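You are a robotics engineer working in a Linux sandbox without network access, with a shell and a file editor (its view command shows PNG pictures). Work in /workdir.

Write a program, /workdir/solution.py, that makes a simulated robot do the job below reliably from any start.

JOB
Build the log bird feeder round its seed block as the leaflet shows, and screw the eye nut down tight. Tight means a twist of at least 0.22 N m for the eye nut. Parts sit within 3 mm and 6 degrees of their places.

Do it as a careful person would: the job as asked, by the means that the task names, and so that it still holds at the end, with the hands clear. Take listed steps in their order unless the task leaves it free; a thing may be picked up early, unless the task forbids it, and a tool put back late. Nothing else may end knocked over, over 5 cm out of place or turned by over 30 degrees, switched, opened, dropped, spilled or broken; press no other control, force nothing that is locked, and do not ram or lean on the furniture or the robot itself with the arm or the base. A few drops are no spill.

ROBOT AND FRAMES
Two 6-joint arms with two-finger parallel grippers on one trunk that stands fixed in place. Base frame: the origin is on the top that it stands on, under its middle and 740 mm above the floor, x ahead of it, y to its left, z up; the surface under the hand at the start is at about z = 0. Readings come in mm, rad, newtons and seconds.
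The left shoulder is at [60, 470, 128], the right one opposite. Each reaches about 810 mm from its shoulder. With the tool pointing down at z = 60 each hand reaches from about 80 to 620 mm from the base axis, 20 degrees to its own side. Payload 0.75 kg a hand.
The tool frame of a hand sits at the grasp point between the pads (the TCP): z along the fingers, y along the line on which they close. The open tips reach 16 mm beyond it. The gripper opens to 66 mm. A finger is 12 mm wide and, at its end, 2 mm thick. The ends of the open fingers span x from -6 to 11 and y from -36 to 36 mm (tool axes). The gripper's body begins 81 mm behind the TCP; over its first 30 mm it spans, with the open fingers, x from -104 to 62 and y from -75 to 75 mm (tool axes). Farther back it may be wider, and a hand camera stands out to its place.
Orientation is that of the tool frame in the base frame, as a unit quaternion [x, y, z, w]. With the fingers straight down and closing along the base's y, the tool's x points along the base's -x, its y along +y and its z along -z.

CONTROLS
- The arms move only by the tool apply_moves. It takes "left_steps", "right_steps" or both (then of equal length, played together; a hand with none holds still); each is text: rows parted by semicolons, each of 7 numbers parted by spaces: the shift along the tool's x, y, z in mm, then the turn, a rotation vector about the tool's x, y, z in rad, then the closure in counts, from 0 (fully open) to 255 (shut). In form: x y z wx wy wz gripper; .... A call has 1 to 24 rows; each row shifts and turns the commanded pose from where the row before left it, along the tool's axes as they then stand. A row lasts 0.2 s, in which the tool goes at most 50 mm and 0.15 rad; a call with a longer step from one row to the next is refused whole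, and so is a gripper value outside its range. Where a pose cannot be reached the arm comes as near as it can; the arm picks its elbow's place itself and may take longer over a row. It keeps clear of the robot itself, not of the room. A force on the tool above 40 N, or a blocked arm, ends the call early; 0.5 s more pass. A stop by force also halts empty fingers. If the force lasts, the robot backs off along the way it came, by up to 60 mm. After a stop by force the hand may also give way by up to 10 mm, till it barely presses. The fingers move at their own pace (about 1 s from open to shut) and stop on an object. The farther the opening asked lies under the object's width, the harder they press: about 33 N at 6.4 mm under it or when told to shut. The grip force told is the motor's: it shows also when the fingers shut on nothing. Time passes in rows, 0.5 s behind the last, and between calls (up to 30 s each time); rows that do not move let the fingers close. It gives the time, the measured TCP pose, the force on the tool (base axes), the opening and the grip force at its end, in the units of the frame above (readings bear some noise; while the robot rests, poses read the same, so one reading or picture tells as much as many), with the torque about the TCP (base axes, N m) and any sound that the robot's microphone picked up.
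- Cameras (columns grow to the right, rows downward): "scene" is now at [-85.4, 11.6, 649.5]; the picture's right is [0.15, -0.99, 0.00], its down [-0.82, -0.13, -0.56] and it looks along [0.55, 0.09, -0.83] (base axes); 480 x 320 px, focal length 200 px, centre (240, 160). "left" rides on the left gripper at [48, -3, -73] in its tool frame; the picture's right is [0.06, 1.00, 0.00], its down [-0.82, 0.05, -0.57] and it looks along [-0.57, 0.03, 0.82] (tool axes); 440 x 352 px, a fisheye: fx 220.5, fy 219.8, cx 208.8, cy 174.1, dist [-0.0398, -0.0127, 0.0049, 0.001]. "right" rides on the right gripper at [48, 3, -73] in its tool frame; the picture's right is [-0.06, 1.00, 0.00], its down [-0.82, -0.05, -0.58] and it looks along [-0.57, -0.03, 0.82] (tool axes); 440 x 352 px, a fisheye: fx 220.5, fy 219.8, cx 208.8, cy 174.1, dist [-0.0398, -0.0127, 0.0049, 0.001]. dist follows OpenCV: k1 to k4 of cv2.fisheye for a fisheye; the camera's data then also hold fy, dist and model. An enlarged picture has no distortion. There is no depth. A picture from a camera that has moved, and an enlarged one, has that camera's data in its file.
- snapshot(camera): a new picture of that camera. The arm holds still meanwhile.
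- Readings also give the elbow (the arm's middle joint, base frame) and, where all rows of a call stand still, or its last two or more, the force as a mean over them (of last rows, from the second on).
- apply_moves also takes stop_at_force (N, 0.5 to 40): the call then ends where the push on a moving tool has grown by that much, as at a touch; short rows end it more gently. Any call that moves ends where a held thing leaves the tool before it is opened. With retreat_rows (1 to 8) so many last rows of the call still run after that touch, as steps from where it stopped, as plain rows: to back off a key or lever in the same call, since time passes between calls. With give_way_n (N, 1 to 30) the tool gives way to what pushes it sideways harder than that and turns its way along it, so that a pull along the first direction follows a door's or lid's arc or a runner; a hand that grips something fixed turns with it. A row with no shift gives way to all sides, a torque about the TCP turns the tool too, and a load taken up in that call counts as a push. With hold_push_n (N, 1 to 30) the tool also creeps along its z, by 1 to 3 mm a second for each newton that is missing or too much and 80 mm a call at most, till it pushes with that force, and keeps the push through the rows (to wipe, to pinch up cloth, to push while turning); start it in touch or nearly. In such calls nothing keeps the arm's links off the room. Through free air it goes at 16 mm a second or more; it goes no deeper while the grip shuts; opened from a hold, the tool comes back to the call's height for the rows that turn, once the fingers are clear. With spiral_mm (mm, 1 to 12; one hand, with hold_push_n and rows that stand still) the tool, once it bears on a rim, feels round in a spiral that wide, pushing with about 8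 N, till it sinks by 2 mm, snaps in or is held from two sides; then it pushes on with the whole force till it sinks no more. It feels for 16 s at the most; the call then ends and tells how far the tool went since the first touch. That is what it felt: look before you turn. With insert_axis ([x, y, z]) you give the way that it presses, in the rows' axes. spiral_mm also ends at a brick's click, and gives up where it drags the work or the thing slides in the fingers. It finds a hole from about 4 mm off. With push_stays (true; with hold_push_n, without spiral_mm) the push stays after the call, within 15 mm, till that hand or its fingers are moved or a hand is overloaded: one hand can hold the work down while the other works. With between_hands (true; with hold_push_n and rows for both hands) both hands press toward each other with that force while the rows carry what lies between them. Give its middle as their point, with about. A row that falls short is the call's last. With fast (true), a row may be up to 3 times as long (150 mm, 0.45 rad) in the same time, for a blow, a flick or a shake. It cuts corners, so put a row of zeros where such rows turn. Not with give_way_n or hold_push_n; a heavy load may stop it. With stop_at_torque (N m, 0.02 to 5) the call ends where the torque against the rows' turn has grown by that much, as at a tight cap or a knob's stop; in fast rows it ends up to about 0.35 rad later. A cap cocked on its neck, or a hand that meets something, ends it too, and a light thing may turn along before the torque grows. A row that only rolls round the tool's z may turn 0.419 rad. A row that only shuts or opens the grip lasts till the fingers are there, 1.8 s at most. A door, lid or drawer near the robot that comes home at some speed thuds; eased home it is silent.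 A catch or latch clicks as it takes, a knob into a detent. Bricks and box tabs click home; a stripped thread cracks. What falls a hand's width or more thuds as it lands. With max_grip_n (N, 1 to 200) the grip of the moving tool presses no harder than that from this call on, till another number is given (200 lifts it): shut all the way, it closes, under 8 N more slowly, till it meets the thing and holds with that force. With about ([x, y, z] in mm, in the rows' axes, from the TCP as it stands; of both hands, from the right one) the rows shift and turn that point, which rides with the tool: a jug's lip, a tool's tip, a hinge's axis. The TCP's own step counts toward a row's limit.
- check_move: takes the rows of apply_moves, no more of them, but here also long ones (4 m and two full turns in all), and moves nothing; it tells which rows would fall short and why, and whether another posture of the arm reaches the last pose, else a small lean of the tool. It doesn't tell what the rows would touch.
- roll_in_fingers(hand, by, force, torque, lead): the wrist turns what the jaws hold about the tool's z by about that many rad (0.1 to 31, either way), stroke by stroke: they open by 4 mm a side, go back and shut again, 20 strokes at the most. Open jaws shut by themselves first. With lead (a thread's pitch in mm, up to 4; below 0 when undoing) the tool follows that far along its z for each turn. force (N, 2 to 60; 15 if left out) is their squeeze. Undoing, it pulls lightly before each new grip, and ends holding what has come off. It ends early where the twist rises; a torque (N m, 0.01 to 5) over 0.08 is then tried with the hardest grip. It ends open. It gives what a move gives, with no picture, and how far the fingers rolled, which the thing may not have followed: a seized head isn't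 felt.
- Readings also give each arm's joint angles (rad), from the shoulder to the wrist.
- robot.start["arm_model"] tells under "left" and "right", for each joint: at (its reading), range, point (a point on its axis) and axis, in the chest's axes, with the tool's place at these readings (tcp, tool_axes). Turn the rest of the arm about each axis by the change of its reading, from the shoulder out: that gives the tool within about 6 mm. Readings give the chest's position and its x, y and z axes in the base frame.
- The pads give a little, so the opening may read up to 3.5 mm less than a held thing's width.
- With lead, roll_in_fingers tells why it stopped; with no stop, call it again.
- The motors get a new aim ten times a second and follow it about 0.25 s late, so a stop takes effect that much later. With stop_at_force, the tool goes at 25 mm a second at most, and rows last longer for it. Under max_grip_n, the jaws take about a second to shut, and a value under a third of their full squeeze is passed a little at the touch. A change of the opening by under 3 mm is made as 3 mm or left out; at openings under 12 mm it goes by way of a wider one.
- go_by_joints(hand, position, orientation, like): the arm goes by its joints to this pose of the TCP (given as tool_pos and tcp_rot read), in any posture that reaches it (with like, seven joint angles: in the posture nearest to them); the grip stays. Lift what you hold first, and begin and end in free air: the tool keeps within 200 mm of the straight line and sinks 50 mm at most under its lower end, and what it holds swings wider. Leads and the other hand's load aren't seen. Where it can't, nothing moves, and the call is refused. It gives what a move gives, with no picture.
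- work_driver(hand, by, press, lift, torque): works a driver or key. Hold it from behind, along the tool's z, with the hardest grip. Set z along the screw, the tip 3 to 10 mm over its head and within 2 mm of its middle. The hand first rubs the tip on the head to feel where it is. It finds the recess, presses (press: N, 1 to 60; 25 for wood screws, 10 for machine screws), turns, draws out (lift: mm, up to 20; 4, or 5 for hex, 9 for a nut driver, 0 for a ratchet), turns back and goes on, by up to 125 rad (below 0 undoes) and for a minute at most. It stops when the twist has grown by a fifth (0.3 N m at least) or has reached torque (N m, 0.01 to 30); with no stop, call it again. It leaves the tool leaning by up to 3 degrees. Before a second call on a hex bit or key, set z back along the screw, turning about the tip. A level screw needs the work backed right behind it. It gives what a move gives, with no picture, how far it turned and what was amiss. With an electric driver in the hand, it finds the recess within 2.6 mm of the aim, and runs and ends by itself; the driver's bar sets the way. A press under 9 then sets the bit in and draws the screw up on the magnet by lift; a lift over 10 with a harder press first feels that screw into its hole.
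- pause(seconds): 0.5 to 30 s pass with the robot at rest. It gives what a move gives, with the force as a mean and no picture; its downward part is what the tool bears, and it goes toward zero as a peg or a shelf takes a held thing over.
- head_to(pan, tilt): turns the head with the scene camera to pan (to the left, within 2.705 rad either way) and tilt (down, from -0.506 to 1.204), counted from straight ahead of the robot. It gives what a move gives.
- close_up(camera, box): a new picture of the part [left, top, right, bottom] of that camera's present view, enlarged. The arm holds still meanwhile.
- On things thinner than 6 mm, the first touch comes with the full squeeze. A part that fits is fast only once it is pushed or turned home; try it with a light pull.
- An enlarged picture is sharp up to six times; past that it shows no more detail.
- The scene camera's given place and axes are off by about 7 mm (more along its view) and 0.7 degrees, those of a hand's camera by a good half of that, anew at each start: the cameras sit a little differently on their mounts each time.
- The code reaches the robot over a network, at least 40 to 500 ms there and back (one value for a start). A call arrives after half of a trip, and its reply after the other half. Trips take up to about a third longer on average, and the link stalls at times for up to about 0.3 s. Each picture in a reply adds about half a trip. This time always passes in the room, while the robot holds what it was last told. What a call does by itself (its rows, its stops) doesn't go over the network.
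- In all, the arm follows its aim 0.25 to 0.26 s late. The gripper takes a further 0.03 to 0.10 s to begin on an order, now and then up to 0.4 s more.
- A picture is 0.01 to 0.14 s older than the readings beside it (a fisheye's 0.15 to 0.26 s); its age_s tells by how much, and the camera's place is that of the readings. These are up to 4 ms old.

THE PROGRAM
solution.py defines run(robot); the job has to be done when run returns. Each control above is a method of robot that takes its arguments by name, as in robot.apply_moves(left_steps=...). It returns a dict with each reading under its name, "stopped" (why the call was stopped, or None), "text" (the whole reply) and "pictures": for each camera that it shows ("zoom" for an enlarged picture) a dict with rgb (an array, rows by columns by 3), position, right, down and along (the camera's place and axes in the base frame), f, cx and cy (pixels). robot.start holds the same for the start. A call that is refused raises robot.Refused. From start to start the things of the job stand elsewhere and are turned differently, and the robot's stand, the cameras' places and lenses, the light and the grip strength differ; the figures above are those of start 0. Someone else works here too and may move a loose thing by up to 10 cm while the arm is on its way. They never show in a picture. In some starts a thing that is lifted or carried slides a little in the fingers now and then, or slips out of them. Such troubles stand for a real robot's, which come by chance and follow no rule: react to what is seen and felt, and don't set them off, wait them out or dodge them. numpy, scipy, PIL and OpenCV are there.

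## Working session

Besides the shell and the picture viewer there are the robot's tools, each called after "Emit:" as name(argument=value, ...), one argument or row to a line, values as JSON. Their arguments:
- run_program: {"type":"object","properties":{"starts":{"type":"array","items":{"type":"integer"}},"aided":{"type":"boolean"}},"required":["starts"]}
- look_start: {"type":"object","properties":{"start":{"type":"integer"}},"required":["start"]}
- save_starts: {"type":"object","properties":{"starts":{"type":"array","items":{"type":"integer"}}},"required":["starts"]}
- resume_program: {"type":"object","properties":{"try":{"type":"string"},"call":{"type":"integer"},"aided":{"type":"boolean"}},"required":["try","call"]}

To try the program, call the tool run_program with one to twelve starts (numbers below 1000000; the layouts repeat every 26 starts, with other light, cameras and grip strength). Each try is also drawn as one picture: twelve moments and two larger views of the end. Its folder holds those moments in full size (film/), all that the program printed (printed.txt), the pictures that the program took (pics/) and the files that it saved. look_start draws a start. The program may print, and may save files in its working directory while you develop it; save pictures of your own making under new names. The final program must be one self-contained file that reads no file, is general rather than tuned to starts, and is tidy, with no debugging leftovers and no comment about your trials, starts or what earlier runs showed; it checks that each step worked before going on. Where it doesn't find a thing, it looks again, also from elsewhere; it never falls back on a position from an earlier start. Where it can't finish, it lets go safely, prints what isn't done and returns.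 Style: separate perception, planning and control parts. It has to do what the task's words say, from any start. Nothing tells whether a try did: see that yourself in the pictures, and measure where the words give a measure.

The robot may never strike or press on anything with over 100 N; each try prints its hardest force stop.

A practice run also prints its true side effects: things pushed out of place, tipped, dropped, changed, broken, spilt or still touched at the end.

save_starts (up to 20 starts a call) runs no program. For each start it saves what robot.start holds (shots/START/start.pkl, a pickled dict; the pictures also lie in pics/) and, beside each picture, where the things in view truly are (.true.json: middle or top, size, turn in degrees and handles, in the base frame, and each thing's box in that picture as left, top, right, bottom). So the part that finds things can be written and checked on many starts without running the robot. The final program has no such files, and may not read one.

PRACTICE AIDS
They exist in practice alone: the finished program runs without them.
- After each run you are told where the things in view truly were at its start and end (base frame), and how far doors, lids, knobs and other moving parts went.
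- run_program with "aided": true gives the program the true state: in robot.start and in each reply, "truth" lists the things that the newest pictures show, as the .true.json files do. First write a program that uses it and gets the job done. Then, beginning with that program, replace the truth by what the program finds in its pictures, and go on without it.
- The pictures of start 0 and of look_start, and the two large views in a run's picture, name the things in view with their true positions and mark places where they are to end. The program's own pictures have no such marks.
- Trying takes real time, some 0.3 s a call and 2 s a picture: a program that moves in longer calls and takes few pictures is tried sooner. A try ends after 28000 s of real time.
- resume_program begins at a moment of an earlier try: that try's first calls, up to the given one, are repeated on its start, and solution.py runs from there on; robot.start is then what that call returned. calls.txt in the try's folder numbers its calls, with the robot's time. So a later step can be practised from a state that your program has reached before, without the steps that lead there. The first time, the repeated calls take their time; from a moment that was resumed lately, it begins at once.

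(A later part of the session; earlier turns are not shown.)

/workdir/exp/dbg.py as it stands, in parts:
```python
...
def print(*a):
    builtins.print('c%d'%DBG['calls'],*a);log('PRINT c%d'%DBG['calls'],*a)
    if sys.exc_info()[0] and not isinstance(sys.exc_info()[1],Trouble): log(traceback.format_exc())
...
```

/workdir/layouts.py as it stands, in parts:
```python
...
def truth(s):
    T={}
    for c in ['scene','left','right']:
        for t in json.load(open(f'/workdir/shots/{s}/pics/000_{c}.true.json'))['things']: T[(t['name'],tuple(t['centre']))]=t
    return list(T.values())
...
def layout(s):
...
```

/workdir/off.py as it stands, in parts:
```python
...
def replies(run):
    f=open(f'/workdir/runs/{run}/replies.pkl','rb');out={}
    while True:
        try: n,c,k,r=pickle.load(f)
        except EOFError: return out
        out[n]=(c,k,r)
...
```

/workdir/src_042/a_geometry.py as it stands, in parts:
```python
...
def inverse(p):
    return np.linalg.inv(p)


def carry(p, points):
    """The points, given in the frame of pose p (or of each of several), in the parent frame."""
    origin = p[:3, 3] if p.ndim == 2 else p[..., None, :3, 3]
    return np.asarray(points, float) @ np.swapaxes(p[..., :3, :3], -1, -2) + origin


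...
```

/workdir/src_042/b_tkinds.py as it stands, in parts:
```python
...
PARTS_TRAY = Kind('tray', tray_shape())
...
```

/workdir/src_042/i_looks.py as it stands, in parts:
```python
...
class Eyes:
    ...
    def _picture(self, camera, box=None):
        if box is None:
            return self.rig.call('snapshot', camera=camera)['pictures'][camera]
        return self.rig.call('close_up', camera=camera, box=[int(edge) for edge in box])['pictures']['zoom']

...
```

```bash
cd /workdir && sed -n 20,62p src/b_tkinds.py; cat src/b_shapes.py; cat lg.sh; ls runs/042_start87 | head -30; ls runs/042_start87/pics | head; ls runs/042_start87/pics | tail -5
```

```text
class Kind:
    """What all parts of one kind share.

    count: how many there are; rests: the ways it can lie, and wobble: by how many degrees they
    may be off; alike: the turns that leave it looking the same; seated: those that its seat
    allows; grasps: rows of tool pose, width between the fingers and cost; squeeze: the grip force;
    mouth: the height at which the rod enters it; drop: from how high over its place it is let go;
    looks: the shape that it is recognised by; mix_ups: the turns that are hard to tell from afar.
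    """

    def __init__(self, name, shape, count=1, rests=(), wobble=0.05, alike=(np.eye(4),), seated=None,
                 grasps=(), squeeze=20.0, mouth=None, drop=0.0, looks=None, mix_ups=()):
        self.name, self.shape, self.count, self.wobble, self.squeeze = name, shape, count, wobble, squeeze
        self.mouth, self.drop, self.looks, self.mix_ups = mouth, drop, looks or shape, mix_ups
        self.rests = np.array([shift(z=-carry(rest, shape.corners)[:, 2].min()) @ rest for rest in rests] or [np.eye(4)])
        self.alike = np.array(alike)
        self.seated = self.alike if seated is None else np.array(seated)
        self.tools, self.widths, self.costs = (np.array([row[k] for row in grasps]) for k in range(3))
        self.centre, self.size = (shape.low + shape.high) / 2, np.max(shape.high - shape.low)
        self.dots = shape.dots(np.clip(self.size / 14, 4, 10))


def spins(count):
    return [turn(Z, 360 * k / count) for k in range(count)]


def either_way_up(turns):
    return turns + [t @ turn(X, 180) for t in turns]


def log_grasps():
    return [(grasp((along, 0, 0), pitch, flip, depth, roll=roll), 22.0,
             (along / 32) ** 2 + (roll / 25) ** 2 + (pitch / 50) ** 2 + (9 - depth) / 4)
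            for along in (0, 12, 22, 30, 60) for pitch in (-30, -15, 0, 15, 25, 32, 39, 46, 54)
            for roll in (-50, -40, -30, -20, -10, 0, 10, 20, 30, 40, 50) for flip in (0, 180) for depth in (5, 8)]


def gable_grasps():
    by_faces = [(grasp((along, 0, 25 - 0.2 * along), pitch, flip, 7), 12.0, (along / 20) ** 2 + (pitch / 50) ** 2)
                for along in (0, 12, 24) for pitch in range(-60, 61, 6) for flip in (0, 180)]
    by_peak = [(grasp((0, 0, 19.5), pitch, flip, 3, roll=roll), 60.0, 4.0 + (pitch / 20) ** 2)
               for roll in (-90, -84, 84, 90) for pitch in range(-30, 31, 10) for flip in (0, 180)]
# ======================================================================================
# The shapes of the parts
# ======================================================================================

WOOD, BOARD, RED, COPPER, SEED, ROOFING, STEEL, TRAY, MAT, PAPER, BLACK, ANY = range(12)

# Measures in mm, each in its part's own frame. R: radius; BORE: radius of a hole; HALF: half a length.
LOG_R, LOG_HALF, NOTCH_AT, NOTCH_HALF, NOTCH_FLAT = 11.0, 67.4, 45.0, 10.5, 8.0
FLOOR_HALF, FLOOR_TOP, SILL_Z, ROD_R, ROD_TOP = 85.0, 14.0, 19.0, 2.9, 205.7
SEED_R, SEED_HALF, SEED_BORE = 27.0, 37.5, 4.4
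GABLE_HALF_Y, GABLE_EAVE, GABLE_TOP = 6.0, 11.2, 50.0
RIDGE_HALF, RIDGE_HALF_Y, RIDGE_H, ROOF_BORE = 80.0, 11.0, 21.0, 4.4
ROOF_HALF, ROOF_HALF_Y, ROOF_START, ROOF_DROP, ROOF_THICK = 78.2, 88.0, 21.9, 72.0, 6.2
COLLAR_FOOT_R, COLLAR_TOP_R, COLLAR_H, COLLAR_BORE = 14.0, 11.0, 9.0, 3.75
BOSS_R, BOSS_H, RING_R, RING_WIRE_R, RING_Z = 9.0, 11.0, 13.3, 3.5, 26.0
TRAY_X, TRAY_Y, TRAY_FOOT, TRAY_TOP, RAIL_TOP, RAIL_HALF = 125.0, 150.0, 2.7, 10.7, 18.2, 9.5
TRAY_RAIL_X, TRAY_RAIL_Y, TRAY_RAIL_HALF = -45.0, -110.0, 38.0
PEG_R, PEG_TOP, PEGS = 2.3, 17.5, ((88.0, -111.0), (88.0, -20.0), (88.0, 60.0))
RACK_X, RACK_Y, RACK_ROW, RACK_RAIL_X = 115.0, 150.0, 76.0, 105.5
LEAF_HALF, LEAF_BACK, LEAF_TOP, LEAF_THICK, LEAF_BASE, LEAF_RIB = 210.0, 137.0, 263.0, 4.0, 193.0, 125.0

# Cuts through a finger, from its tip back: z, least and greatest x, inner and outer y beyond the opening.
TIP_Z = 16.0
FINGER = ((TIP_Z, -1.7, 8.4, 0.0, 1.55), (-29.0, -17.4, 17.4, 4.35, 21.6), (-41.0, -22.0, 29.0, 5.3, 26.0),
          (-56.0, -25.0, 30.0, 6.5, 28.0), (-77.0, -17.0, 22.0, 6.5, 28.0))


def log_pieces(top_notches=True, lower=-np.inf):
    """Corner sets of a log along x, with a flat notch above and below near each end."""
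    whole = circle(LOG_R)
    cut = []
    for a, b in zip(whole, np.roll(whole, -1, axis=0)):
        top = NOTCH_FLAT if top_notches else np.inf
        if -NOTCH_FLAT <= a[1] <= top:
            cut.append(a)
        for level in (-NOTCH_FLAT, top):
            if (a[1] - level) * (b[1] - level) < 0:
                cut.append(a + (b - a) * (level - a[1]) / (b[1] - a[1]))
    inner, outer = NOTCH_AT - NOTCH_HALF, NOTCH_AT + NOTCH_HALF
    stops = [-LOG_HALF, -outer, -inner, inner, outer, LOG_HALF]
    pieces = [extrude(cut if k % 2 else whole, 0, stops[k], stops[k + 1]) for k in range(5)]
    for piece in pieces:
        piece[:, 2] = np.maximum(piece[:, 2], lower)
    return pieces


def log_shape():
    return Shape([Solid(p, WOOD) for p in log_pieces()])


def gable_shape():
    h = LOG_HALF
    board = extrude([(-h, 0), (h, 0), (h, GABLE_EAVE), (0, GABLE_TOP), (-h, GABLE_EAVE)],
                    1, -GABLE_HALF_Y, GABLE_HALF_Y)
    return Shape([Solid(p, WOOD) for p in log_pieces(top_notches=False)] + [Solid(board, RED)])


def floor_shape():
    h = FLOOR_HALF
    solids = [Solid(block((-h, -h, 0), (h, h, FLOOR_TOP)), BOARD),
              Solid(extrude(circle(ROD_R, 16), 2, FLOOR_TOP, ROD_TOP), STEEL)]
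    for side in (-1, 1):
        solids += [Solid(p + (0, side * NOTCH_AT, SILL_Z), WOOD)
                   for p in log_pieces(lower=FLOOR_TOP - SILL_Z - 0.5)]
    return Shape(solids)


def seed_shape():
    h = SEED_HALF
    return Shape([Solid(extrude(circle(SEED_R, 48), 2, -h, h), SEED)],
                 rim_marks(SEED_BORE, h, 1) + rim_marks(SEED_BORE, -h, -1))


def roof_shape():
    """The ridge runs along x; the origin is the middle of the hole in its top face."""
    solids = [Solid(block((-RIDGE_HALF, -RIDGE_HALF_Y, -RIDGE_H), (RIDGE_HALF, RIDGE_HALF_Y, 0)), WOOD)]
    inner = np.array([RIDGE_HALF_Y, -ROOF_START])
    slope = unit(np.array([ROOF_HALF_Y, -ROOF_DROP + 0.87 * ROOF_THICK]) - inner)
    down = np.array([slope[1], -slope[0]]) * ROOF_THICK
    outer = inner + slope * (ROOF_HALF_Y - inner[0]) / slope[0]
    for side in (-1, 1):
        section = np.array([inner, outer, outer + down, inner + down]) * (side, 1)
        solids.append(Solid(extrude(section, 0, -ROOF_HALF, ROOF_HALF), ROOFING))
    return Shape(solids, rim_marks(ROOF_BORE, 0, 1))


def collar_shape():
    """The origin is the middle of the wide face."""
    cone = np.vstack([np.insert(circle(COLLAR_FOOT_R), 2, 0, axis=1),
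                      np.insert(circle(COLLAR_TOP_R), 2, COLLAR_H, axis=1)])
    return Shape([Solid(cone, COPPER)],
                 rim_marks(COLLAR_BORE, COLLAR_H, 1) + rim_marks(COLLAR_BORE, 0, -1), step=2.0)


def nut_shape():
    """The origin is the mouth of the thread; the ring stands in the x-z plane."""
    solids = [Solid(extrude(circle(BOSS_R), 2, 0, BOSS_H), STEEL)]
    tube = np.insert(circle(RING_WIRE_R, 16), 2, 0, axis=1) + (RING_R, 0, 0)
    cuts = [carry(shift(z=RING_Z) @ turn(Y, a), tube) for a in np.linspace(0, 360, 25)]
    solids += [Solid(np.vstack(pair), STEEL) for pair in zip(cuts, cuts[1:])]
    return Shape(solids, step=2.0)


def rack_shape(loaded=False):
    solids = [Solid(block((-RACK_X, -RACK_Y, TRAY_FOOT), (RACK_X, RACK_Y, TRAY_TOP)), TRAY)]
    for y in (a + b * NOTCH_AT for a in (-RACK_ROW, RACK_ROW) for b in (-1, 1)):
        solids.append(Solid(block((-RACK_RAIL_X, y - RAIL_HALF, TRAY_TOP),
                                  (RACK_RAIL_X, y + RAIL_HALF, RAIL_TOP)), TRAY))
    for x, y in itertools.product(range(-88, 89, 44), (-RACK_ROW, RACK_ROW)) if loaded else ():
        log = extrude(circle(LOG_R, 16) + (x, RAIL_TOP + NOTCH_FLAT), 1, y - LOG_HALF, y + LOG_HALF)
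        solids.append(Solid(log, WOOD))
    return Shape(solids, step=4.0)


def tray_shape():
    solids = [Solid(block((-TRAY_X, -TRAY_Y, TRAY_FOOT), (TRAY_X, TRAY_Y, TRAY_TOP)), TRAY)]
    y, h = TRAY_RAIL_Y, TRAY_RAIL_HALF
    for x in (TRAY_RAIL_X + b * NOTCH_AT for b in (-1, 1)):
        solids.append(Solid(block((x - RAIL_HALF, y - h, TRAY_TOP), (x + RAIL_HALF, y + h, RAIL_TOP)), TRAY))
    solids += [Solid(extrude(circle(PEG_R, 12) + peg, 2, TRAY_TOP, PEG_TOP), TRAY) for peg in PEGS]
    return Shape(solids, step=4.0)


def leaflet_shape():
    """The sheet leans back from its foot line, which runs along y through the origin."""
    section = [(0, 0), (-LEAF_THICK, 0), (-LEAF_BACK, LEAF_TOP), (-LEAF_BACK - LEAF_THICK, LEAF_TOP - 1)]
    rib = [(-LEAF_THICK, 0), (10 - LEAF_BASE, 0), np.multiply(section[-1], 0.85)]
    pieces = [extrude(section, 1, -LEAF_HALF, LEAF_HALF),
              block((-LEAF_BASE, -LEAF_HALF, 0), (-LEAF_THICK, LEAF_HALF, 2))]
    pieces += [extrude(rib, 1, side * LEAF_RIB - 2, side * LEAF_RIB + 2) for side in (-1, 1)]
    return Shape([Solid(piece, PAPER) for piece in pieces], step=6.0)


def finger_sections(side):
    return [block((a, inner, z), (b, outer, z)) * (1, side, 1) for z, a, b, inner, outer in FINGER]


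def fingertip_shape(side):
    return Shape([Solid(np.vstack(finger_sections(side)[:2]), BLACK)], step=2.0, creases=False)


def finger_root_shape(side):
    sections = finger_sections(side)
    return Shape([Solid(np.vstack(pair), BLACK) for pair in zip(sections[1:], sections[2:])], step=6.0)


def palm_shape():
    boxes = [((-17, -76, -102), (23, 76, -77)), ((-35, -30, -142), (20, 30, -98)),
             ((-108, -24, -142), (-34, 24, -95)), ((-35, -35, -215), (35, 35, -140)),
             ((20, -9, -97), (62, 9, -74))]
    return Shape([Solid(block(*b), BLACK) for b in boxes], step=8.0)


def limb_shape():
    """The upper arm or the forearm, along z from the joint that carries it."""
    return Shape([Solid(extrude(circle(42, 8), 2, -20, 320), BLACK)], step=12.0)


#!/bin/bash
# lg.sh RUN [from-regex] : compact log
sed -n "/${2:-.}/,\$p" runs/$1/log.txt | sed -E 's/ +/ /g; s/\[ /[/g; s/ \]/]/g; s/-0\. /0 /g; s/-0\.\]/0]/g; s/\. / /g; s/\.\]/]/g; s/ slide 0\.0[0-5]//g; s/share //'
L001_0.jpg
L002_0.jpg
L003_0.jpg
L004_0.jpg
L004_1.jpg
L005_0.jpg
L006_0.jpg
L007_0.jpg
L007_1.jpg
L008_0.jpg
L008_1.jpg
L009_0.jpg
L009_1.jpg
L010_0.jpg
L010_1.jpg
L011_0.jpg
L011_1.jpg
L012_0.jpg
L012_1.jpg
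L013_0.jpg
L013_1.jpg
L014_0.jpg
L015_0.jpg
L016_0.jpg
L017_0.jpg
L018_0.jpg
L019_0.jpg
L020_0.jpg
L021_0.jpg
L022_0.jpg
000_left.json
000_left.png
000_right.json
000_right.png
000_scene.json
000_scene.png
003_left.json
003_left.png
006_zoom.json
006_zoom.png
995_zoom.png
996_zoom.json
996_zoom.png
997_zoom.json
997_zoom.png
```

```bash
cd /workdir && cat src/a_geometry.py; cat summ.py; cat layouts.py
```

```text
"""Build the log bird feeder round its seed block and screw the eye nut tight.

The file has five parts: geometry and part shapes, perception (fitting the shapes to
pictures), planning (grasps, reach, free paths), control (moving the arms) and the job.
Lengths are in mm; a pose is a 4 x 4 matrix.
"""
import collections
import contextlib
import copy
import itertools

import cv2
import numpy as np
from scipy.ndimage import map_coordinates
from scipy.spatial import ConvexHull, cKDTree
from scipy.spatial.transform import Rotation

# ======================================================================================
# Geometry
# ======================================================================================

X, Y, Z = np.eye(3)
DEG = np.pi / 180


def unit(v):
    v = np.asarray(v, float)
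    return v / np.maximum(np.linalg.norm(v, axis=-1, keepdims=True), 1e-12)


def rotation(vector):
    return cv2.Rodrigues(np.asarray(vector, float))[0]


def rotvec(matrix):
    return Rotation.from_matrix(matrix[:3, :3]).as_rotvec()


def pose(position=(0, 0, 0), axes=None):
    out = np.eye(4)
    out[:3, 3] = position
    if axes is not None:
        out[:3, :3] = axes
    return out


def shift(x=0.0, y=0.0, z=0.0):
    return pose((x, y, z))


def turn(axis, degrees):
    return pose(axes=rotation(np.asarray(axis, float) * degrees * DEG))


def inverse(p):
    return np.linalg.inv(p)


def carry(p, points):
    """The points, given in the frame of pose p (or of each of several), in the parent frame."""
    origin = p[:3, 3] if p.ndim == 2 else p[..., None, :3, 3]
    return np.asarray(points, float) @ np.swapaxes(p[..., :3, :3], -1, -2) + origin


def nudge(p, twist):
    """Pose p shifted by twist[:3] and turned by twist[3:] about its own origin."""
    return pose(p[:3, 3] + twist[:3], rotation(twist[3:]) @ p[:3, :3])


def offset(p, origin):
    """The twist that nudges pose origin onto pose p."""
    return np.concatenate([p[:3, 3] - origin[:3, 3], rotvec(p[:3, :3] @ origin[:3, :3].T)])


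def apart(p, q):
    """Distance in mm and angle in degrees between two poses."""
    twist = offset(p, q)
    return np.linalg.norm(twist[:3]), np.linalg.norm(twist[3:]) / DEG


def line(start, end, step=5.0):
    """Poses evenly spread from start to end, about so many mm (or half as many degrees) apart."""
    distance, angle = apart(end, start)
    count = int(max(distance, 2 * angle) / step) + 2
    return np.array([nudge(start, share * offset(end, start)) for share in np.linspace(0, 1, count)])


def axes_from(z, x):
    """Right-handed axes with the given z, and their x as near as can be to the given one."""
    z = unit(z)
    x = unit(np.asarray(x, float) - z * np.dot(x, z))
    return np.column_stack([x, np.cross(z, x), z])


def tilt_of(direction):
    """The angle in degrees between a direction and straight up."""
    return np.arccos(np.clip(unit(direction)[2], -1, 1)) / DEG


def heading(direction):
    return np.arctan2(direction[1], direction[0]) / DEG


def wrapped(degrees, period=360.0):
    return (degrees + period / 2) % period - period / 2


class Solid:
    """A convex piece of one material: the hull of some corner points."""

    def __init__(self, corners, material):
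        hull = ConvexHull(corners)
        self.material = material
        self.corners = hull.points[hull.vertices]
        self.triangles = hull.points[hull.simplices]
        self.triangle_normals = hull.equations[:, :3]
        _, first = np.unique(np.round(hull.equations, 4) + 0.0, axis=0, return_index=True)
        self.planes = hull.equations[first]
        self.low, self.high = hull.min_bound, hull.max_bound
        self.edges = []
        for a, others in enumerate(hull.neighbors):
            for k, b in enumerate(others):
                normals = hull.equations[[a, b], :3]
                if a < b and normals[0] @ normals[1] < 0.9999:
                    self.edges.append((*hull.points[np.delete(hull.simplices[a], k)], *normals))

    def depth(self, points):
        """How far the points lie inside (negative outside)."""
        return -(points @ self.planes[:, :3].T + self.planes[:, 3]).max(axis=1)

    def entry(self, eye, rays):
        """For each ray from the eye, the multiple of it at which it enters (inf: it misses)."""
        gap = -(self.planes[:, :3] @ eye + self.planes[:, 3])
        rate = rays @ self.planes[:, :3].T
        rate[np.abs(rate) < 1e-9] = 1e-9
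        reach = gap / rate
        enter = np.where(rate < 0, reach, 0).max(axis=1)
        leave = np.where(rate > 0, reach, np.inf).min(axis=1)
        return np.where(enter < leave, enter, np.inf)


class Shape:
    """A union of solids, sampled for its visible edges and for its skin."""

    def __init__(self, solids, marks=(), step=3.0, creases=True):
        self.solids = solids
        self.corners = np.vstack([s.corners for s in solids])
        self.low, self.high = self.corners.min(axis=0), self.corners.max(axis=0)
        self._sample_edges(marks, step)
        self._sample_skin(step)
        self.sharp &= creases

    def _covered(self, points, own):
        inside = np.zeros(len(points), bool)
        for solid in self.solids:
            if solid is not own:
                inside |= solid.depth(points) > 0
        return inside

    def _sample_edges(self, marks, step):
        """Each sample: point, tangent, the two face normals, its length and its material."""
        blocks = []
        for solid in [*self.solids, None]:
            rows = []
            for a, b, n1, n2 in (solid.edges if solid else marks):
                length = np.linalg.norm(b - a)
                count = max(1, int(round(length / step)))
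                for t in (np.arange(count) + 0.5) / count:
                    rows.append([*(a + t * (b - a)), *unit(b - a), *n1, *n2, length / count,
                                 solid.material if solid else ANY])
            if rows:
                rows = np.array(rows)
                point, n1, n2 = rows[:, 0:3], rows[:, 6:9], rows[:, 9:12]
                if solid:
                    rows = rows[~self._covered(point + 0.3 * n1 - 0.1 * n2, solid)
                                & ~self._covered(point + 0.3 * n2 - 0.1 * n1, solid)]
                blocks.append(rows)
        rows = np.vstack(blocks)
        self.points, self.tangents = rows[:, 0:3], rows[:, 3:6]
        self.normals = rows[:, 6:9], rows[:, 9:12]
        self.lengths, self.materials = rows[:, 12], rows[:, 13].astype(int)
        self.sharp = (np.sum(rows[:, 6:9] * rows[:, 9:12], axis=1) < 0.8) | (self.materials == ANY)

    def _sample_skin(self, step):
        random = np.random.default_rng(0)
        blocks = []
        for solid in self.solids:
            a, b, c = solid.triangles.transpose(1, 0, 2)
            area = np.linalg.norm(np.cross(b - a, c - a), axis=1) / 2
            pick = random.choice(len(area), int(4 * area.sum() / step ** 2) + 8, p=area / area.sum())
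            points = np.einsum('nk,nkj->nj', random.dirichlet([1, 1, 1], len(pick)), solid.triangles[pick])
            normals = solid.triangle_normals[pick]
            rows = np.column_stack([points, normals, np.full(len(pick), solid.material)])
            blocks.append(rows[~self._covered(points + 0.3 * normals, solid)])
        rows = np.vstack(blocks)
        rows = rows[np.sort(np.unique(np.floor(rows[:, :3] / step), axis=0, return_index=True)[1])]
        rows = random.permutation(rows)
        self.skin, self.skin_normals, self.skin_materials = rows[:, :3], rows[:, 3:6], rows[:, 6].astype(int)

    def distance(self, points):
        """A lower bound of how far the points lie outside."""
        return np.min([-solid.depth(points) for solid in self.solids], axis=0)

    def dots(self, spacing):
        """Points about so far apart that cover the surface, its edges included."""
        points = np.vstack([self.corners, self.points[self.sharp], self.skin])
        tree, open_ = cKDTree(points), np.ones(len(points), bool)
        chosen = []
        for k in range(len(points)):
            if open_[k]:
                chosen.append(k)
                open_[tree.query_ball_point(points[k], 0.8 * spacing)] = False
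        return points[chosen]

    def outline(self, eye):
        """Indices of the edge samples that face the eye, and which of them are silhouette."""
        toward = eye - self.points
        front = [np.sum(toward * n, axis=1) > 0 for n in self.normals]
        rim = front[0] != front[1]
        index = np.flatnonzero(rim | (self.sharp & front[0]))
        return index, rim[index]

    def entry(self, eye, rays):
        """The multiple of each ray at which it first meets the shape, and the material there."""
        nearest = np.full(len(rays), np.inf)
        material = np.full(len(rays), ANY)
        safe = np.where(np.abs(rays) < 1e-9, 1e-9, rays)

        def through_box(box, among):
            a, b = (box.low - eye) / safe[among], (box.high - eye) / safe[among]
            leave = np.maximum(a, b).min(axis=1)
            return among[(np.minimum(a, b).max(axis=1) <= leave) & (leave > 0)]

        near = through_box(self, np.arange(len(rays)))
        for solid in self.solids if len(near) else ():
            index = through_box(solid, near)
            if len(index):
                reach = solid.entry(eye, rays[index])
                closer = reach < nearest[index]
                nearest[index[closer]], material[index[closer]] = reach[closer], solid.material
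        return nearest, material


class Backdrop(Shape):
    """A shape that hides nothing: it counts as lying behind all else."""

    def entry(self, eye, rays):
        reach, material = super().entry(eye, rays)
        return 2 * reach, material


def block(low, high):
    return np.array(list(itertools.product(*zip(low, high))), float)


def circle(radius, count=32):
    angle = (np.arange(count) + 0.5) * 2 * np.pi / count
    return radius * np.column_stack([np.cos(angle), np.sin(angle)])


def extrude(section, axis, start, end):
    """Corners of a prism: a 2-D section in the other two axes, drawn along one axis."""
    return np.vstack([np.insert(np.asarray(section, float), axis, at, axis=1) for at in (start, end)])


def rim_marks(radius, height, facing):
    """The rim of a round hole in a level face, as edges."""
    ring = np.insert(circle(radius, 20), 2, height, axis=1)
    return [(a, b, facing * Z, facing * Z) for a, b in zip(ring, np.roll(ring, 1, axis=0))]


import json,glob,pickle,sys
for s in range(26):
    try: d=pickle.load(open(f'shots/{s}/start.pkl','rb'))
    except: continue
    T={}
    for c in ['scene','left','right']:
        for t in json.load(open(f'shots/{s}/pics/000_{c}.true.json'))['things']:
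            T[(t['name'],tuple(t['centre']))]=t
    print('start',s,d['left_tool_pos'],d['right_tool_pos'],d['head pan, tilt'], d['pictures']['scene']['position'], d['pictures']['scene']['f'])
    logs=[t for k,t in T.items() if k[0]=='notched log']
    print('   logs',len(logs),[(t['centre'][0],t['centre'][1],t['yaw']) for t in (logs[0],logs[-1])])
    for k,t in T.items():
        if k[0]!='notched log': print('  ',t['name'],t['centre'],t['size'],t['yaw'],t['tilt'],t['foot_top_z'], t.get('handles',''))
"""approximate true worlds of the 26 layouts, for offline planner tests"""
from dev import *
def truth(s):
    T={}
    for c in ['scene','left','right']:
        for t in json.load(open(f'/workdir/shots/{s}/pics/000_{c}.true.json'))['things']: T[(t['name'],tuple(t['centre']))]=t
    return list(T.values())
NAMED={'feeder floor':FLOOR,'notched log':LOG,'gable':GABLE,'seed block':SEED_BLOCK,'feeder roof':ROOF,'copper collar':COLLAR,'eye nut':NUT}
def from_truth(t):
    k=NAMED[t['name']];s=k.shape
    R=turn(Z,t['yaw']+(90 if k is ROOF else 0))@turn(X,0 if k is ROOF else t['tilt'])
    return Part(k,shift(*t['centre'])@R@shift(*(-(s.low+s.high)/2)))
def layout(s):
    B=[from_truth(t) for t in truth(s) if t['name'] in NAMED]
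    logs=[b for b in B if b.kind is LOG and b.position[2]>20]
    c=(np.min([b.position for b in logs],0)+np.max([b.position for b in logs],0))/2;yaw=wrapped(heading(logs[0].pose[:3,0])-90,180)
    B.append(Part(RACK,shift(c[0],c[1])@turn(Z,yaw)))
    g=min([b for b in B if b.kind is GABLE],key=lambda b:b.position[1])
    B.append(Part(PARTS_TRAY,shift(*g.position[:2])@turn(Z,wrapped(heading(g.pose[:3,0]),180))@shift(45,132)))
    B.append(Part(LEAFLET,shift(285,0)))
    return B
_st=pickle.load(open('/workdir/shots/1/start.pkl','rb'))
LINK={h:Linkage(_st['arm_model'][h],_st['chest position']) for h in ('left','right')}
```

```bash
cd /workdir && cat dev.py && python3 - <<'E'
from layouts import *
for s in range(26):
    T=truth(s);B=layout(s)
    n=[t for t in T if t['name']=='eye nut'];tr=[b for b in B if b.kind is PARTS_TRAY][0]
    c=[t for t in T if t['name']=='copper collar']
    f=[t for t in T if t['name']=='feeder floor'][0]
    print(s,[(t['centre'],t['size'],t['yaw'],t['tilt'],carry(inverse(tr.pose),t['centre']).round(0)) for t in n][:1],'| collar',[(t['centre'],t['tilt']) for t in c][:1],'floor',f['centre'][:2],f['yaw'])
E
```

```text
"""development loader: exec the src modules into one namespace"""
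import glob,os,json,pickle,sys,time
_src=''.join(open(f).read() for f in sorted(glob.glob('/workdir/src/*.py')))
open('/tmp/all_src.py','w').write(_src)
exec(compile(_src,'/tmp/all_src.py','exec'))
np.set_printoptions(precision=2,suppress=True,linewidth=220)
def load_pic(path):
    d=json.load(open(path.replace('.png','.json')))
    d={k:(np.array(v) if isinstance(v,list) else v) for k,v in d.items()}
    d['rgb']=cv2.imread(path)[:,:,::-1].copy()
    return d
def grid(ims,cols,out='/workdir/m.png'):
    h=max(i.shape[0] for i in ims);w=max(i.shape[1] for i in ims)
    M=np.zeros((h*((len(ims)+cols-1)//cols),w*cols,3),np.uint8)
    for k,i in enumerate(ims): M[k//cols*h:k//cols*h+i.shape[0],k%cols*w:k%cols*w+i.shape[1]]=i
    cv2.imwrite(out,M)
def overlay(view,bodies,blockers=(),S=2,crop=None):
    im=cv2.resize(view.rgb[:,:,::-1].clip(0,255).astype(np.uint8),None,fx=S,fy=S,interpolation=cv2.INTER_CUBIC)
    tr=Trace(view,list(bodies),[*bodies,*[b for b in blockers if b not in bodies]])
    if len(tr.local):
        tr.scan(3)
        e,m=tr.match(tr.points(),1.2)
        for p,a,s,mm in zip(tr.pixels,tr.across,tr.span,m):
            t=a[::-1]*(1,-1)*s*0.25
            c=(255,255,0) if mm>0.4 else (255,0,255)
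            cv2.line(im,tuple((((p-t+.5)*S-.5)*16).astype(int)),tuple((((p+t+.5)*S-.5)*16).astype(int)),c,1,cv2.LINE_AA,4)
    if crop is not None: im=im[int(crop[1]*S):int(crop[3]*S),int(crop[0]*S):int(crop[2]*S)]
    return im
def P6(p): return np.r_[p[:3,3],Rotation.from_matrix(p[:3,:3]).as_euler('ZYX',degrees=True)]
0 [] | collar [([573.0, 250.0, 16.0], 0)] floor [445.0, 30.0] 94.0
1 [] | collar [([590.0, 262.0, 16.0], 0)] floor [447.0, 13.0] 99.0
2 [] | collar [([598.0, 251.0, 16.0], 0)] floor [447.0, 12.0] 88.0
3 [] | collar [([574.0, 344.0, 16.0], 0)] floor [423.0, 61.0] 89.0
4 [] | collar [([614.0, 323.0, 16.0], 0)] floor [461.0, 55.0] 75.0
5 [([566.0, 406.0, 18.0], [36.0, 18.0, 44.0], 155.0, 101, array([106.,  20.,  18.]))] | collar [] floor [421.0, 46.0] -89.0
6 [] | collar [([598.0, 356.0, 16.0], 0)] floor [453.0, 80.0] 83.0
7 [] | collar [([441.0, 198.0, 16.0], 0)] floor [423.0, -44.0] 90.0
8 [] | collar [([591.0, 301.0, 16.0], 0)] floor [490.0, 38.0] 90.0
9 [] | collar [] floor [419.0, -54.0] 91.0
10 [([576.0, 426.0, 15.0], [36.0, 18.0, 44.0], -60.0, 90, array([121.,  76.,  15.]))] | collar [] floor [412.0, 78.0] 88.0
11 [] | collar [([598.0, 270.0, 16.0], 0)] floor [465.0, 16.0] 87.0
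12 [] | collar [([599.0, 251.0, 16.0], 0)] floor [469.0, 0.0] 91.0
13 [] | collar [([593.0, 309.0, 16.0], 0)] floor [488.0, 57.0] 93.0
14 [] | collar [] floor [443.0, 60.0] 101.0
15 [] | collar [([597.0, 268.0, 16.0], 0)] floor [483.0, 3.0] 101.0
16 [] | collar [([536.0, 292.0, 16.0], 0)] floor [411.0, 55.0] 87.0
17 [] | collar [([555.0, 319.0, 16.0], 0)] floor [429.0, 61.0] 92.0
18 [] | collar [([626.0, 296.0, 16.0], 0)] floor [464.0, 95.0] 91.0
19 [([579.0, 340.0, 18.0], [36.0, 18.0, 44.0], -76.0, 101, array([ 67., 101.,  18.]))] | collar [] floor [464.0, -44.0] 99.0
20 [] | collar [([598.0, 270.0, 16.0], 0)] floor [479.0, -2.0] 89.0
21 [([598.0, 350.0, 33.0], [36.0, 18.0, 44.0], 90.0, 0, array([88., 58., 33.]))] | collar [] floor [441.0, 14.0] 2.0
22 [] | collar [([539.0, 339.0, 16.0], 0)] floor [431.0, 57.0] 8.0
23 [([602.0, 396.0, 18.0], [36.0, 18.0, 44.0], -102.0, 101, array([99., 57., 18.]))] | collar [] floor [478.0, 61.0] 90.0
24 [] | collar [([571.0, 265.0, 16.0], 0)] floor [417.0, 31.0] -177.0
25 [] | collar [([540.0, 370.0, 16.0], 0)] floor [410.0, 53.0] 98.0
```

```bash
cd /workdir && grep -n "explore eye nut\|->" runs/042_start87/log.txt | head -40; ls runs/042_start87/explore_*; ls runs/042_start87/pics | grep png | tail -40; tail -30 runs/042_start87/calls.txt | cut -c1-150
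```

```text
8:  -> [(array([541.6, 133.5,  49.3, -72.1,  -0.2,  -0. ]), np.True_)]
129:  -> [(array([ 466.9, -385.6,   26.2,   91.4,   -0.3,    1.1]), np.True_)]
223:  -> [(array([577.1, 350.9,  13.7, 139.5,   0.2,  -0.3]), np.True_)]
248:explore eye nut [581.4 289.6  15. ] left [ 555.5  291.2   99.7 -179.2   15.1 -179.6]
250:  -> []
253:explore eye nut [581.4 289.6  20. ] left [ 557.   330.9  132.5  120.3   14.  -179.2]
255:  -> []
256:explore eye nut [600. 300.  20.] left [592.2 346.1 141.1  99.9  15.  179.7]
258:  -> [(array([ 471.5, -564.2,   10.8,   26.4,   -0.4,   97.9]), False)]
259:explore eye nut [ 481.  -583.1    7.8] right [ 461.2 -549.3   66.8  120.2   29.3 -178.9]
309:explore eye nut [ 481.  -583.1   20. ] right [ 493.3 -507.   109.3  -98.7  -45.1  178.6]
311:  -> []
312:explore eye nut [ 400. -500.   20.] right [ 376.5 -461.1  136.6  119.5   15.3  179.3]
314:  -> []
315:explore eye nut [ 600. -500.   20.] right [ 557.2 -515.3  126.2 -160.1   14.2  179.8]
317:  -> []
318:explore eye nut [ 400. -300.   20.] right [ 362.6 -366.1  119.5   61.4  -45.2  178.2]
320:  -> []
321:explore eye nut [ 600. -300.   20.] right [ 566.3 -268.   121.8  140.2   14.2 -179.2]
323:  -> []
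324:explore eye nut [ 400. -100.   20.] right [ 424.8 -236.7  140.4  100.8  -59.6  179.2]
326:  -> []
327:explore eye nut [ 600. -100.   20.] right [ 549.4 -189.8  171.2   59.3  -44.8 -179.2]
329:  -> []
330:explore eye nut [400. 100.  20.] left [ 376.4  141.8  133.4  120.1   14.  -179.7]
332:  -> [(array([557.9, 281.8,  21.5,  91. ,  -0.2,  99.6]), False)]
333:explore eye nut [578.9 282.2  17.9] left [ 556.4  278.1   99.1 -160.    14.6  179.8]
335:  -> []
336:explore eye nut [600. 100.  20.] left [ 586.9  180.1  120.6  -80.2  -44.5 -179.5]
338:  -> []
339:explore eye nut [400. 300.  20.] left [ 359.8  370.6  130.4  -60.8  -45.9 -178.9]
341:  -> [(array([565.2, 283.2,  21.5, 110.9,  -1.5, 107.8]), False)]
342:explore eye nut [584.1 290.6  14.9] left [ 563.7  304.3   86.   139.9   13.9 -179.3]
344:  -> []
345:explore eye nut [600. 300.  20.] left [576.7 339.2 142.5 120.   15.3 180. ]
347:  -> []
348:explore eye nut [400. 500.  20.] left [ 363.8  469.1  148.9 -140.1   15.7 -179.2]
350:  -> [(array([583.6, 300.4,  10.7,  42.1,   0.2, 100.2]), False)]
351:explore eye nut [597.7 284.8   6.9] left [ 580.5  300.1   80.4  140.3   14.1 -179.5]
353:  -> []
runs/042_start87/explore_0034.bin
runs/042_start87/explore_0294.bin
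runs/042_start87/explore_0489.bin
runs/042_start87/explore_0571.bin
runs/042_start87/explore_0582.bin
runs/042_start87/explore_0586.bin
runs/042_start87/explore_0591.bin
runs/042_start87/explore_0607.bin
runs/042_start87/explore_0612.bin
runs/042_start87/explore_0616.bin
runs/042_start87/explore_0621.bin
runs/042_start87/explore_0625.bin
runs/042_start87/explore_0629.bin
runs/042_start87/explore_0633.bin
runs/042_start87/explore_0639.bin
runs/042_start87/explore_0643.bin
runs/042_start87/explore_0647.bin
runs/042_start87/explore_0651.bin
runs/042_start87/explore_0656.bin
runs/042_start87/explore_0660.bin
runs/042_start87/explore_0664.bin
runs/042_start87/explore_0668.bin
runs/042_start87/explore_0673.bin
runs/042_start87/explore_0684.bin
runs/042_start87/explore_0695.bin
runs/042_start87/explore_0699.bin
runs/042_start87/explore_0704.bin
runs/042_start87/explore_0708.bin
runs/042_start87/explore_0713.bin
runs/042_start87/explore_0719.bin
runs/042_start87/explore_0724.bin
runs/042_start87/explore_0728.bin
runs/042_start87/explore_0742.bin
runs/042_start87/explore_0747.bin
runs/042_start87/explore_0759.bin
runs/042_start87/explore_0764.bin
runs/042_start87/explore_0768.bin
runs/042_start87/explore_0772.bin
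runs/042_start87/explore_0776.bin
runs/042_start87/explore_0780.bin
runs/042_start87/explore_0784.bin
runs/042_start87/explore_0789.bin
runs/042_start87/explore_0794.bin
runs/042_start87/explore_0799.bin
runs/042_start87/explore_0803.bin
runs/042_start87/explore_0807.bin
runs/042_start87/explore_0811.bin
runs/042_start87/explore_0816.bin
runs/042_start87/explore_0820.bin
runs/042_start87/explore_0837.bin
runs/042_start87/explore_0844.bin
runs/042_start87/explore_0849.bin
runs/042_start87/explore_0853.bin
runs/042_start87/explore_0858.bin
runs/042_start87/explore_0862.bin
runs/042_start87/explore_0867.bin
runs/042_start87/explore_0871.bin
runs/042_start87/explore_0875.bin
runs/042_start87/explore_0879.bin
runs/042_start87/explore_0883.bin
runs/042_start87/explore_0888.bin
runs/042_start87/explore_0893.bin
runs/042_start87/explore_0898.bin
runs/042_start87/explore_0902.bin
runs/042_start87/explore_0906.bin
runs/042_start87/explore_0910.bin
runs/042_start87/explore_0915.bin
runs/042_start87/explore_0919.bin
runs/042_start87/explore_0936.bin
runs/042_start87/explore_0941.bin
runs/042_start87/explore_0946.bin
runs/042_start87/explore_0951.bin
runs/042_start87/explore_0955.bin
runs/042_start87/explore_0960.bin
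runs/042_start87/explore_0965.bin
runs/042_start87/explore_0971.bin
runs/042_start87/explore_0978.bin
runs/042_start87/explore_0984.bin
runs/042_start87/explore_0989.bin
runs/042_start87/explore_0993.bin
runs/042_start87/explore_0997.bin
runs/042_start87/explore_1002.bin
runs/042_start87/explore_1007.bin
runs/042_start87/explore_1012.bin
runs/042_start87/explore_1018.bin
runs/042_start87/explore_1029.bin
runs/042_start87/explore_1040.bin
runs/042_start87/explore_1044.bin
runs/042_start87/explore_1048.bin
runs/042_start87/explore_1052.bin
runs/042_start87/explore_1057.bin
runs/042_start87/explore_1063.bin
runs/042_start87/explore_1067.bin
runs/042_start87/explore_1071.bin
runs/042_start87/explore_1077.bin
runs/042_start87/explore_1082.bin
runs/042_start87/explore_1087.bin
runs/042_start87/explore_1092.bin
runs/042_start87/explore_1097.bin
runs/042_start87/explore_1103.bin
runs/042_start87/explore_1107.bin
runs/042_start87/explore_1112.bin
runs/042_start87/explore_1116.bin
runs/042_start87/explore_1135.bin
runs/042_start87/explore_1140.bin
runs/042_start87/explore_1145.bin
runs/042_start87/explore_1149.bin
runs/042_start87/explore_1153.bin
runs/042_start87/explore_1157.bin
runs/042_start87/explore_1161.bin
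runs/042_start87/explore_1167.bin
runs/042_start87/explore_1173.bin
runs/042_start87/explore_1179.bin
runs/042_start87/explore_1184.bin
runs/042_start87/explore_1189.bin
runs/042_start87/explore_1193.bin
runs/042_start87/explore_1197.bin
runs/042_start87/explore_1201.bin
runs/042_start87/explore_1205.bin
runs/042_start87/explore_1222.bin
runs/042_start87/explore_1227.bin
runs/042_start87/explore_1232.bin
runs/042_start87/explore_1238.bin
runs/042_start87/explore_1244.bin
runs/042_start87/explore_1249.bin
runs/042_start87/explore_1254.bin
runs/042_start87/explore_1258.bin
runs/042_start87/explore_1262.bin
runs/042_start87/explore_1267.bin
runs/042_start87/explore_1272.bin
runs/042_start87/explore_1277.bin
runs/042_start87/explore_1281.bin
runs/042_start87/explore_1285.bin
runs/042_start87/explore_1289.bin
runs/042_start87/explore_1294.bin
runs/042_start87/explore_1312.bin
runs/042_start87/explore_1317.bin
runs/042_start87/explore_1322.bin
runs/042_start87/explore_1327.bin
runs/042_start87/explore_1332.bin
runs/042_start87/explore_1337.bin
runs/042_start87/explore_1341.bin
runs/042_start87/explore_1345.bin
runs/042_start87/explore_1351.bin
runs/042_start87/explore_1356.bin
runs/042_start87/explore_1361.bin
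runs/042_start87/explore_1366.bin
runs/042_start87/explore_1370.bin
runs/042_start87/explore_1375.bin
runs/042_start87/explore_1380.bin
runs/042_start87/explore_1384.bin
runs/042_start87/explore_1388.bin
runs/042_start87/explore_1405.bin
runs/042_start87/explore_1410.bin
runs/042_start87/explore_1415.bin
runs/042_start87/explore_1419.bin
runs/042_start87/explore_1423.bin
runs/042_start87/explore_1427.bin
runs/042_start87/explore_1434.bin
runs/042_start87/explore_1439.bin
runs/042_start87/explore_1443.bin
runs/042_start87/explore_1447.bin
runs/042_start87/explore_1451.bin
runs/042_start87/explore_1456.bin
runs/042_start87/explore_1461.bin
runs/042_start87/explore_1466.bin
runs/042_start87/explore_1470.bin
runs/042_start87/explore_1474.bin
runs/042_start87/explore_1479.bin
runs/042_start87/explore_1483.bin
runs/042_start87/explore_1494.bin
runs/042_start87/explore_1499.bin
runs/042_start87/explore_1510.bin
runs/042_start87/explore_1514.bin
runs/042_start87/explore_1519.bin
runs/042_start87/explore_1523.bin
runs/042_start87/explore_1527.bin
runs/042_start87/explore_1532.bin
runs/042_start87/explore_1537.bin
runs/042_start87/explore_1542.bin
runs/042_start87/explore_1546.bin
runs/042_start87/explore_1551.bin
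runs/042_start87/explore_1556.bin
runs/042_start87/explore_1562.bin
runs/042_start87/explore_1567.bin
runs/042_start87/explore_1571.bin
runs/042_start87/explore_1575.bin
runs/042_start87/explore_1579.bin
runs/042_start87/explore_1583.bin
924_left.png
925_left.png
929_left.png
930_left.png
933_left.png
934_left.png
937_left.png
938_left.png
941_left.png
942_left.png
945_left.png
946_left.png
951_right.png
952_right.png
956_right.png
957_right.png
961_right.png
962_right.png
965_right.png
966_right.png
969_right.png
970_right.png
973_right.png
974_right.png
978_right.png
979_right.png
982_right.png
983_right.png
985_zoom.png
986_zoom.png
987_zoom.png
988_zoom.png
989_zoom.png
990_zoom.png
991_zoom.png
993_zoom.png
994_zoom.png
995_zoom.png
996_zoom.png
997_zoom.png
1557 3026.8 s snapshot
1558 3027.2 s snapshot
1559 3035.3 s apply_moves
1560 3036.9 s apply_moves
1561 3041.5 s apply_moves
1562 3042.6 s apply_moves
1563 3042.7 s snapshot
1564 3043.1 s snapshot
1565 3050.1 s apply_moves
1566 3053.0 s apply_moves
1567 3054.0 s apply_moves
1568 3054.1 s snapshot
1569 3054.6 s snapshot
1570 3060.3 s apply_moves
1571 3061.3 s apply_moves
1572 3061.4 s snapshot
1573 3061.6 s snapshot
1574 3065.7 s apply_moves
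1575 3066.7 s apply_moves
1576 3066.8 s snapshot
1577 3067.1 s snapshot
1578 3072.6 s apply_moves
1579 3073.7 s apply_moves
1580 3073.8 s snapshot
1581 3074.0 s snapshot
1582 3079.7 s apply_moves
1583 3080.8 s apply_moves
1584 3080.8 s snapshot
1585 3081.1 s snapshot
1586 3086.8 s apply_moves
```

```bash
cd /workdir && python3 - <<'E'
from off import *
import re
for run in ['042_start87','042_start91']:
    R=replies(run)
    calls=[(n,c,k.get('camera')) for n,(c,k,r) in R.items() if c in('snapshot','close_up')]
    pics=sorted((int(os.path.basename(p).split('_')[0]),os.path.basename(p)) for p in glob.glob(f'/workdir/runs/{run}/pics/*.png'))
    print(len(calls),len(pics));print(calls[:14]);print(pics[:18]);print(calls[-3:],pics[-3:])
    print(R[3][2]['text'][-400:])
    print([ (n,c) for n,(c,k,r) in R.items()][:14])
E
```

```text
683 686
[(3, 'snapshot', 'left'), (5, 'close_up', 'left'), (7, 'close_up', 'left'), (9, 'close_up', 'left'), (12, 'snapshot', 'right'), (14, 'close_up', 'right'), (16, 'close_up', 'right'), (18, 'close_up', 'right'), (20, 'snapshot', 'scene'), (21, 'close_up', 'scene'), (22, 'close_up', 'scene'), (23, 'close_up', 'scene'), (24, 'close_up', 'scene'), (25, 'close_up', 'scene')]
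[(0, '000_left.png'), (0, '000_right.png'), (0, '000_scene.png'), (3, '003_left.png'), (6, '006_zoom.png'), (8, '008_zoom.png'), (10, '010_zoom.png'), (14, '014_right.png'), (16, '016_zoom.png'), (19, '019_zoom.png'), (21, '021_zoom.png'), (23, '023_scene.png'), (24, '024_zoom.png'), (25, '025_zoom.png'), (26, '026_zoom.png'), (27, '027_zoom.png'), (28, '028_zoom.png'), (29, '029_zoom.png')]
[(1581, 'snapshot', 'left'), (1584, 'snapshot', 'left'), (1585, 'snapshot', 'left')] [(1655, '1655_left.png'), (1658, '1658_left.png'), (1659, '1659_left.png')]
taken
[(1, 'apply_moves'), (2, 'go_by_joints'), (3, 'snapshot'), (4, 'apply_moves'), (5, 'close_up'), (6, 'apply_moves'), (7, 'close_up'), (8, 'apply_moves'), (9, 'close_up'), (10, 'apply_moves'), (11, 'go_by_joints'), (12, 'snapshot'), (13, 'apply_moves'), (14, 'close_up')]
348 351
[(3, 'snapshot', 'left'), (5, 'close_up', 'left'), (7, 'close_up', 'left'), (9, 'close_up', 'left'), (12, 'snapshot', 'right'), (14, 'close_up', 'right'), (16, 'close_up', 'right'), (18, 'close_up', 'right'), (20, 'snapshot', 'scene'), (21, 'close_up', 'scene'), (22, 'close_up', 'scene'), (23, 'close_up', 'scene'), (24, 'close_up', 'scene'), (25, 'close_up', 'scene')]
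[(0, '000_left.png'), (0, '000_right.png'), (0, '000_scene.png'), (3, '003_left.png'), (6, '006_zoom.png'), (8, '008_zoom.png'), (10, '010_zoom.png'), (14, '014_right.png'), (16, '016_zoom.png'), (18, '018_zoom.png'), (21, '021_zoom.png'), (23, '023_scene.png'), (24, '024_zoom.png'), (25, '025_zoom.png'), (26, '026_zoom.png'), (27, '027_zoom.png'), (28, '028_zoom.png'), (29, '029_zoom.png')]
[(1019, 'snapshot', 'left'), (1020, 'close_up', 'left'), (1021, 'close_up', 'scene')] [(1078, '1078_left.png'), (1079, '1079_zoom.png'), (1080, '1080_zoom.png')]
taken
[(1, 'apply_moves'), (2, 'go_by_joints'), (3, 'snapshot'), (4, 'apply_moves'), (5, 'close_up'), (6, 'apply_moves'), (7, 'close_up'), (8, 'apply_moves'), (9, 'close_up'), (10, 'apply_moves'), (11, 'go_by_joints'), (12, 'snapshot'), (13, 'apply_moves'), (14, 'close_up')]
```

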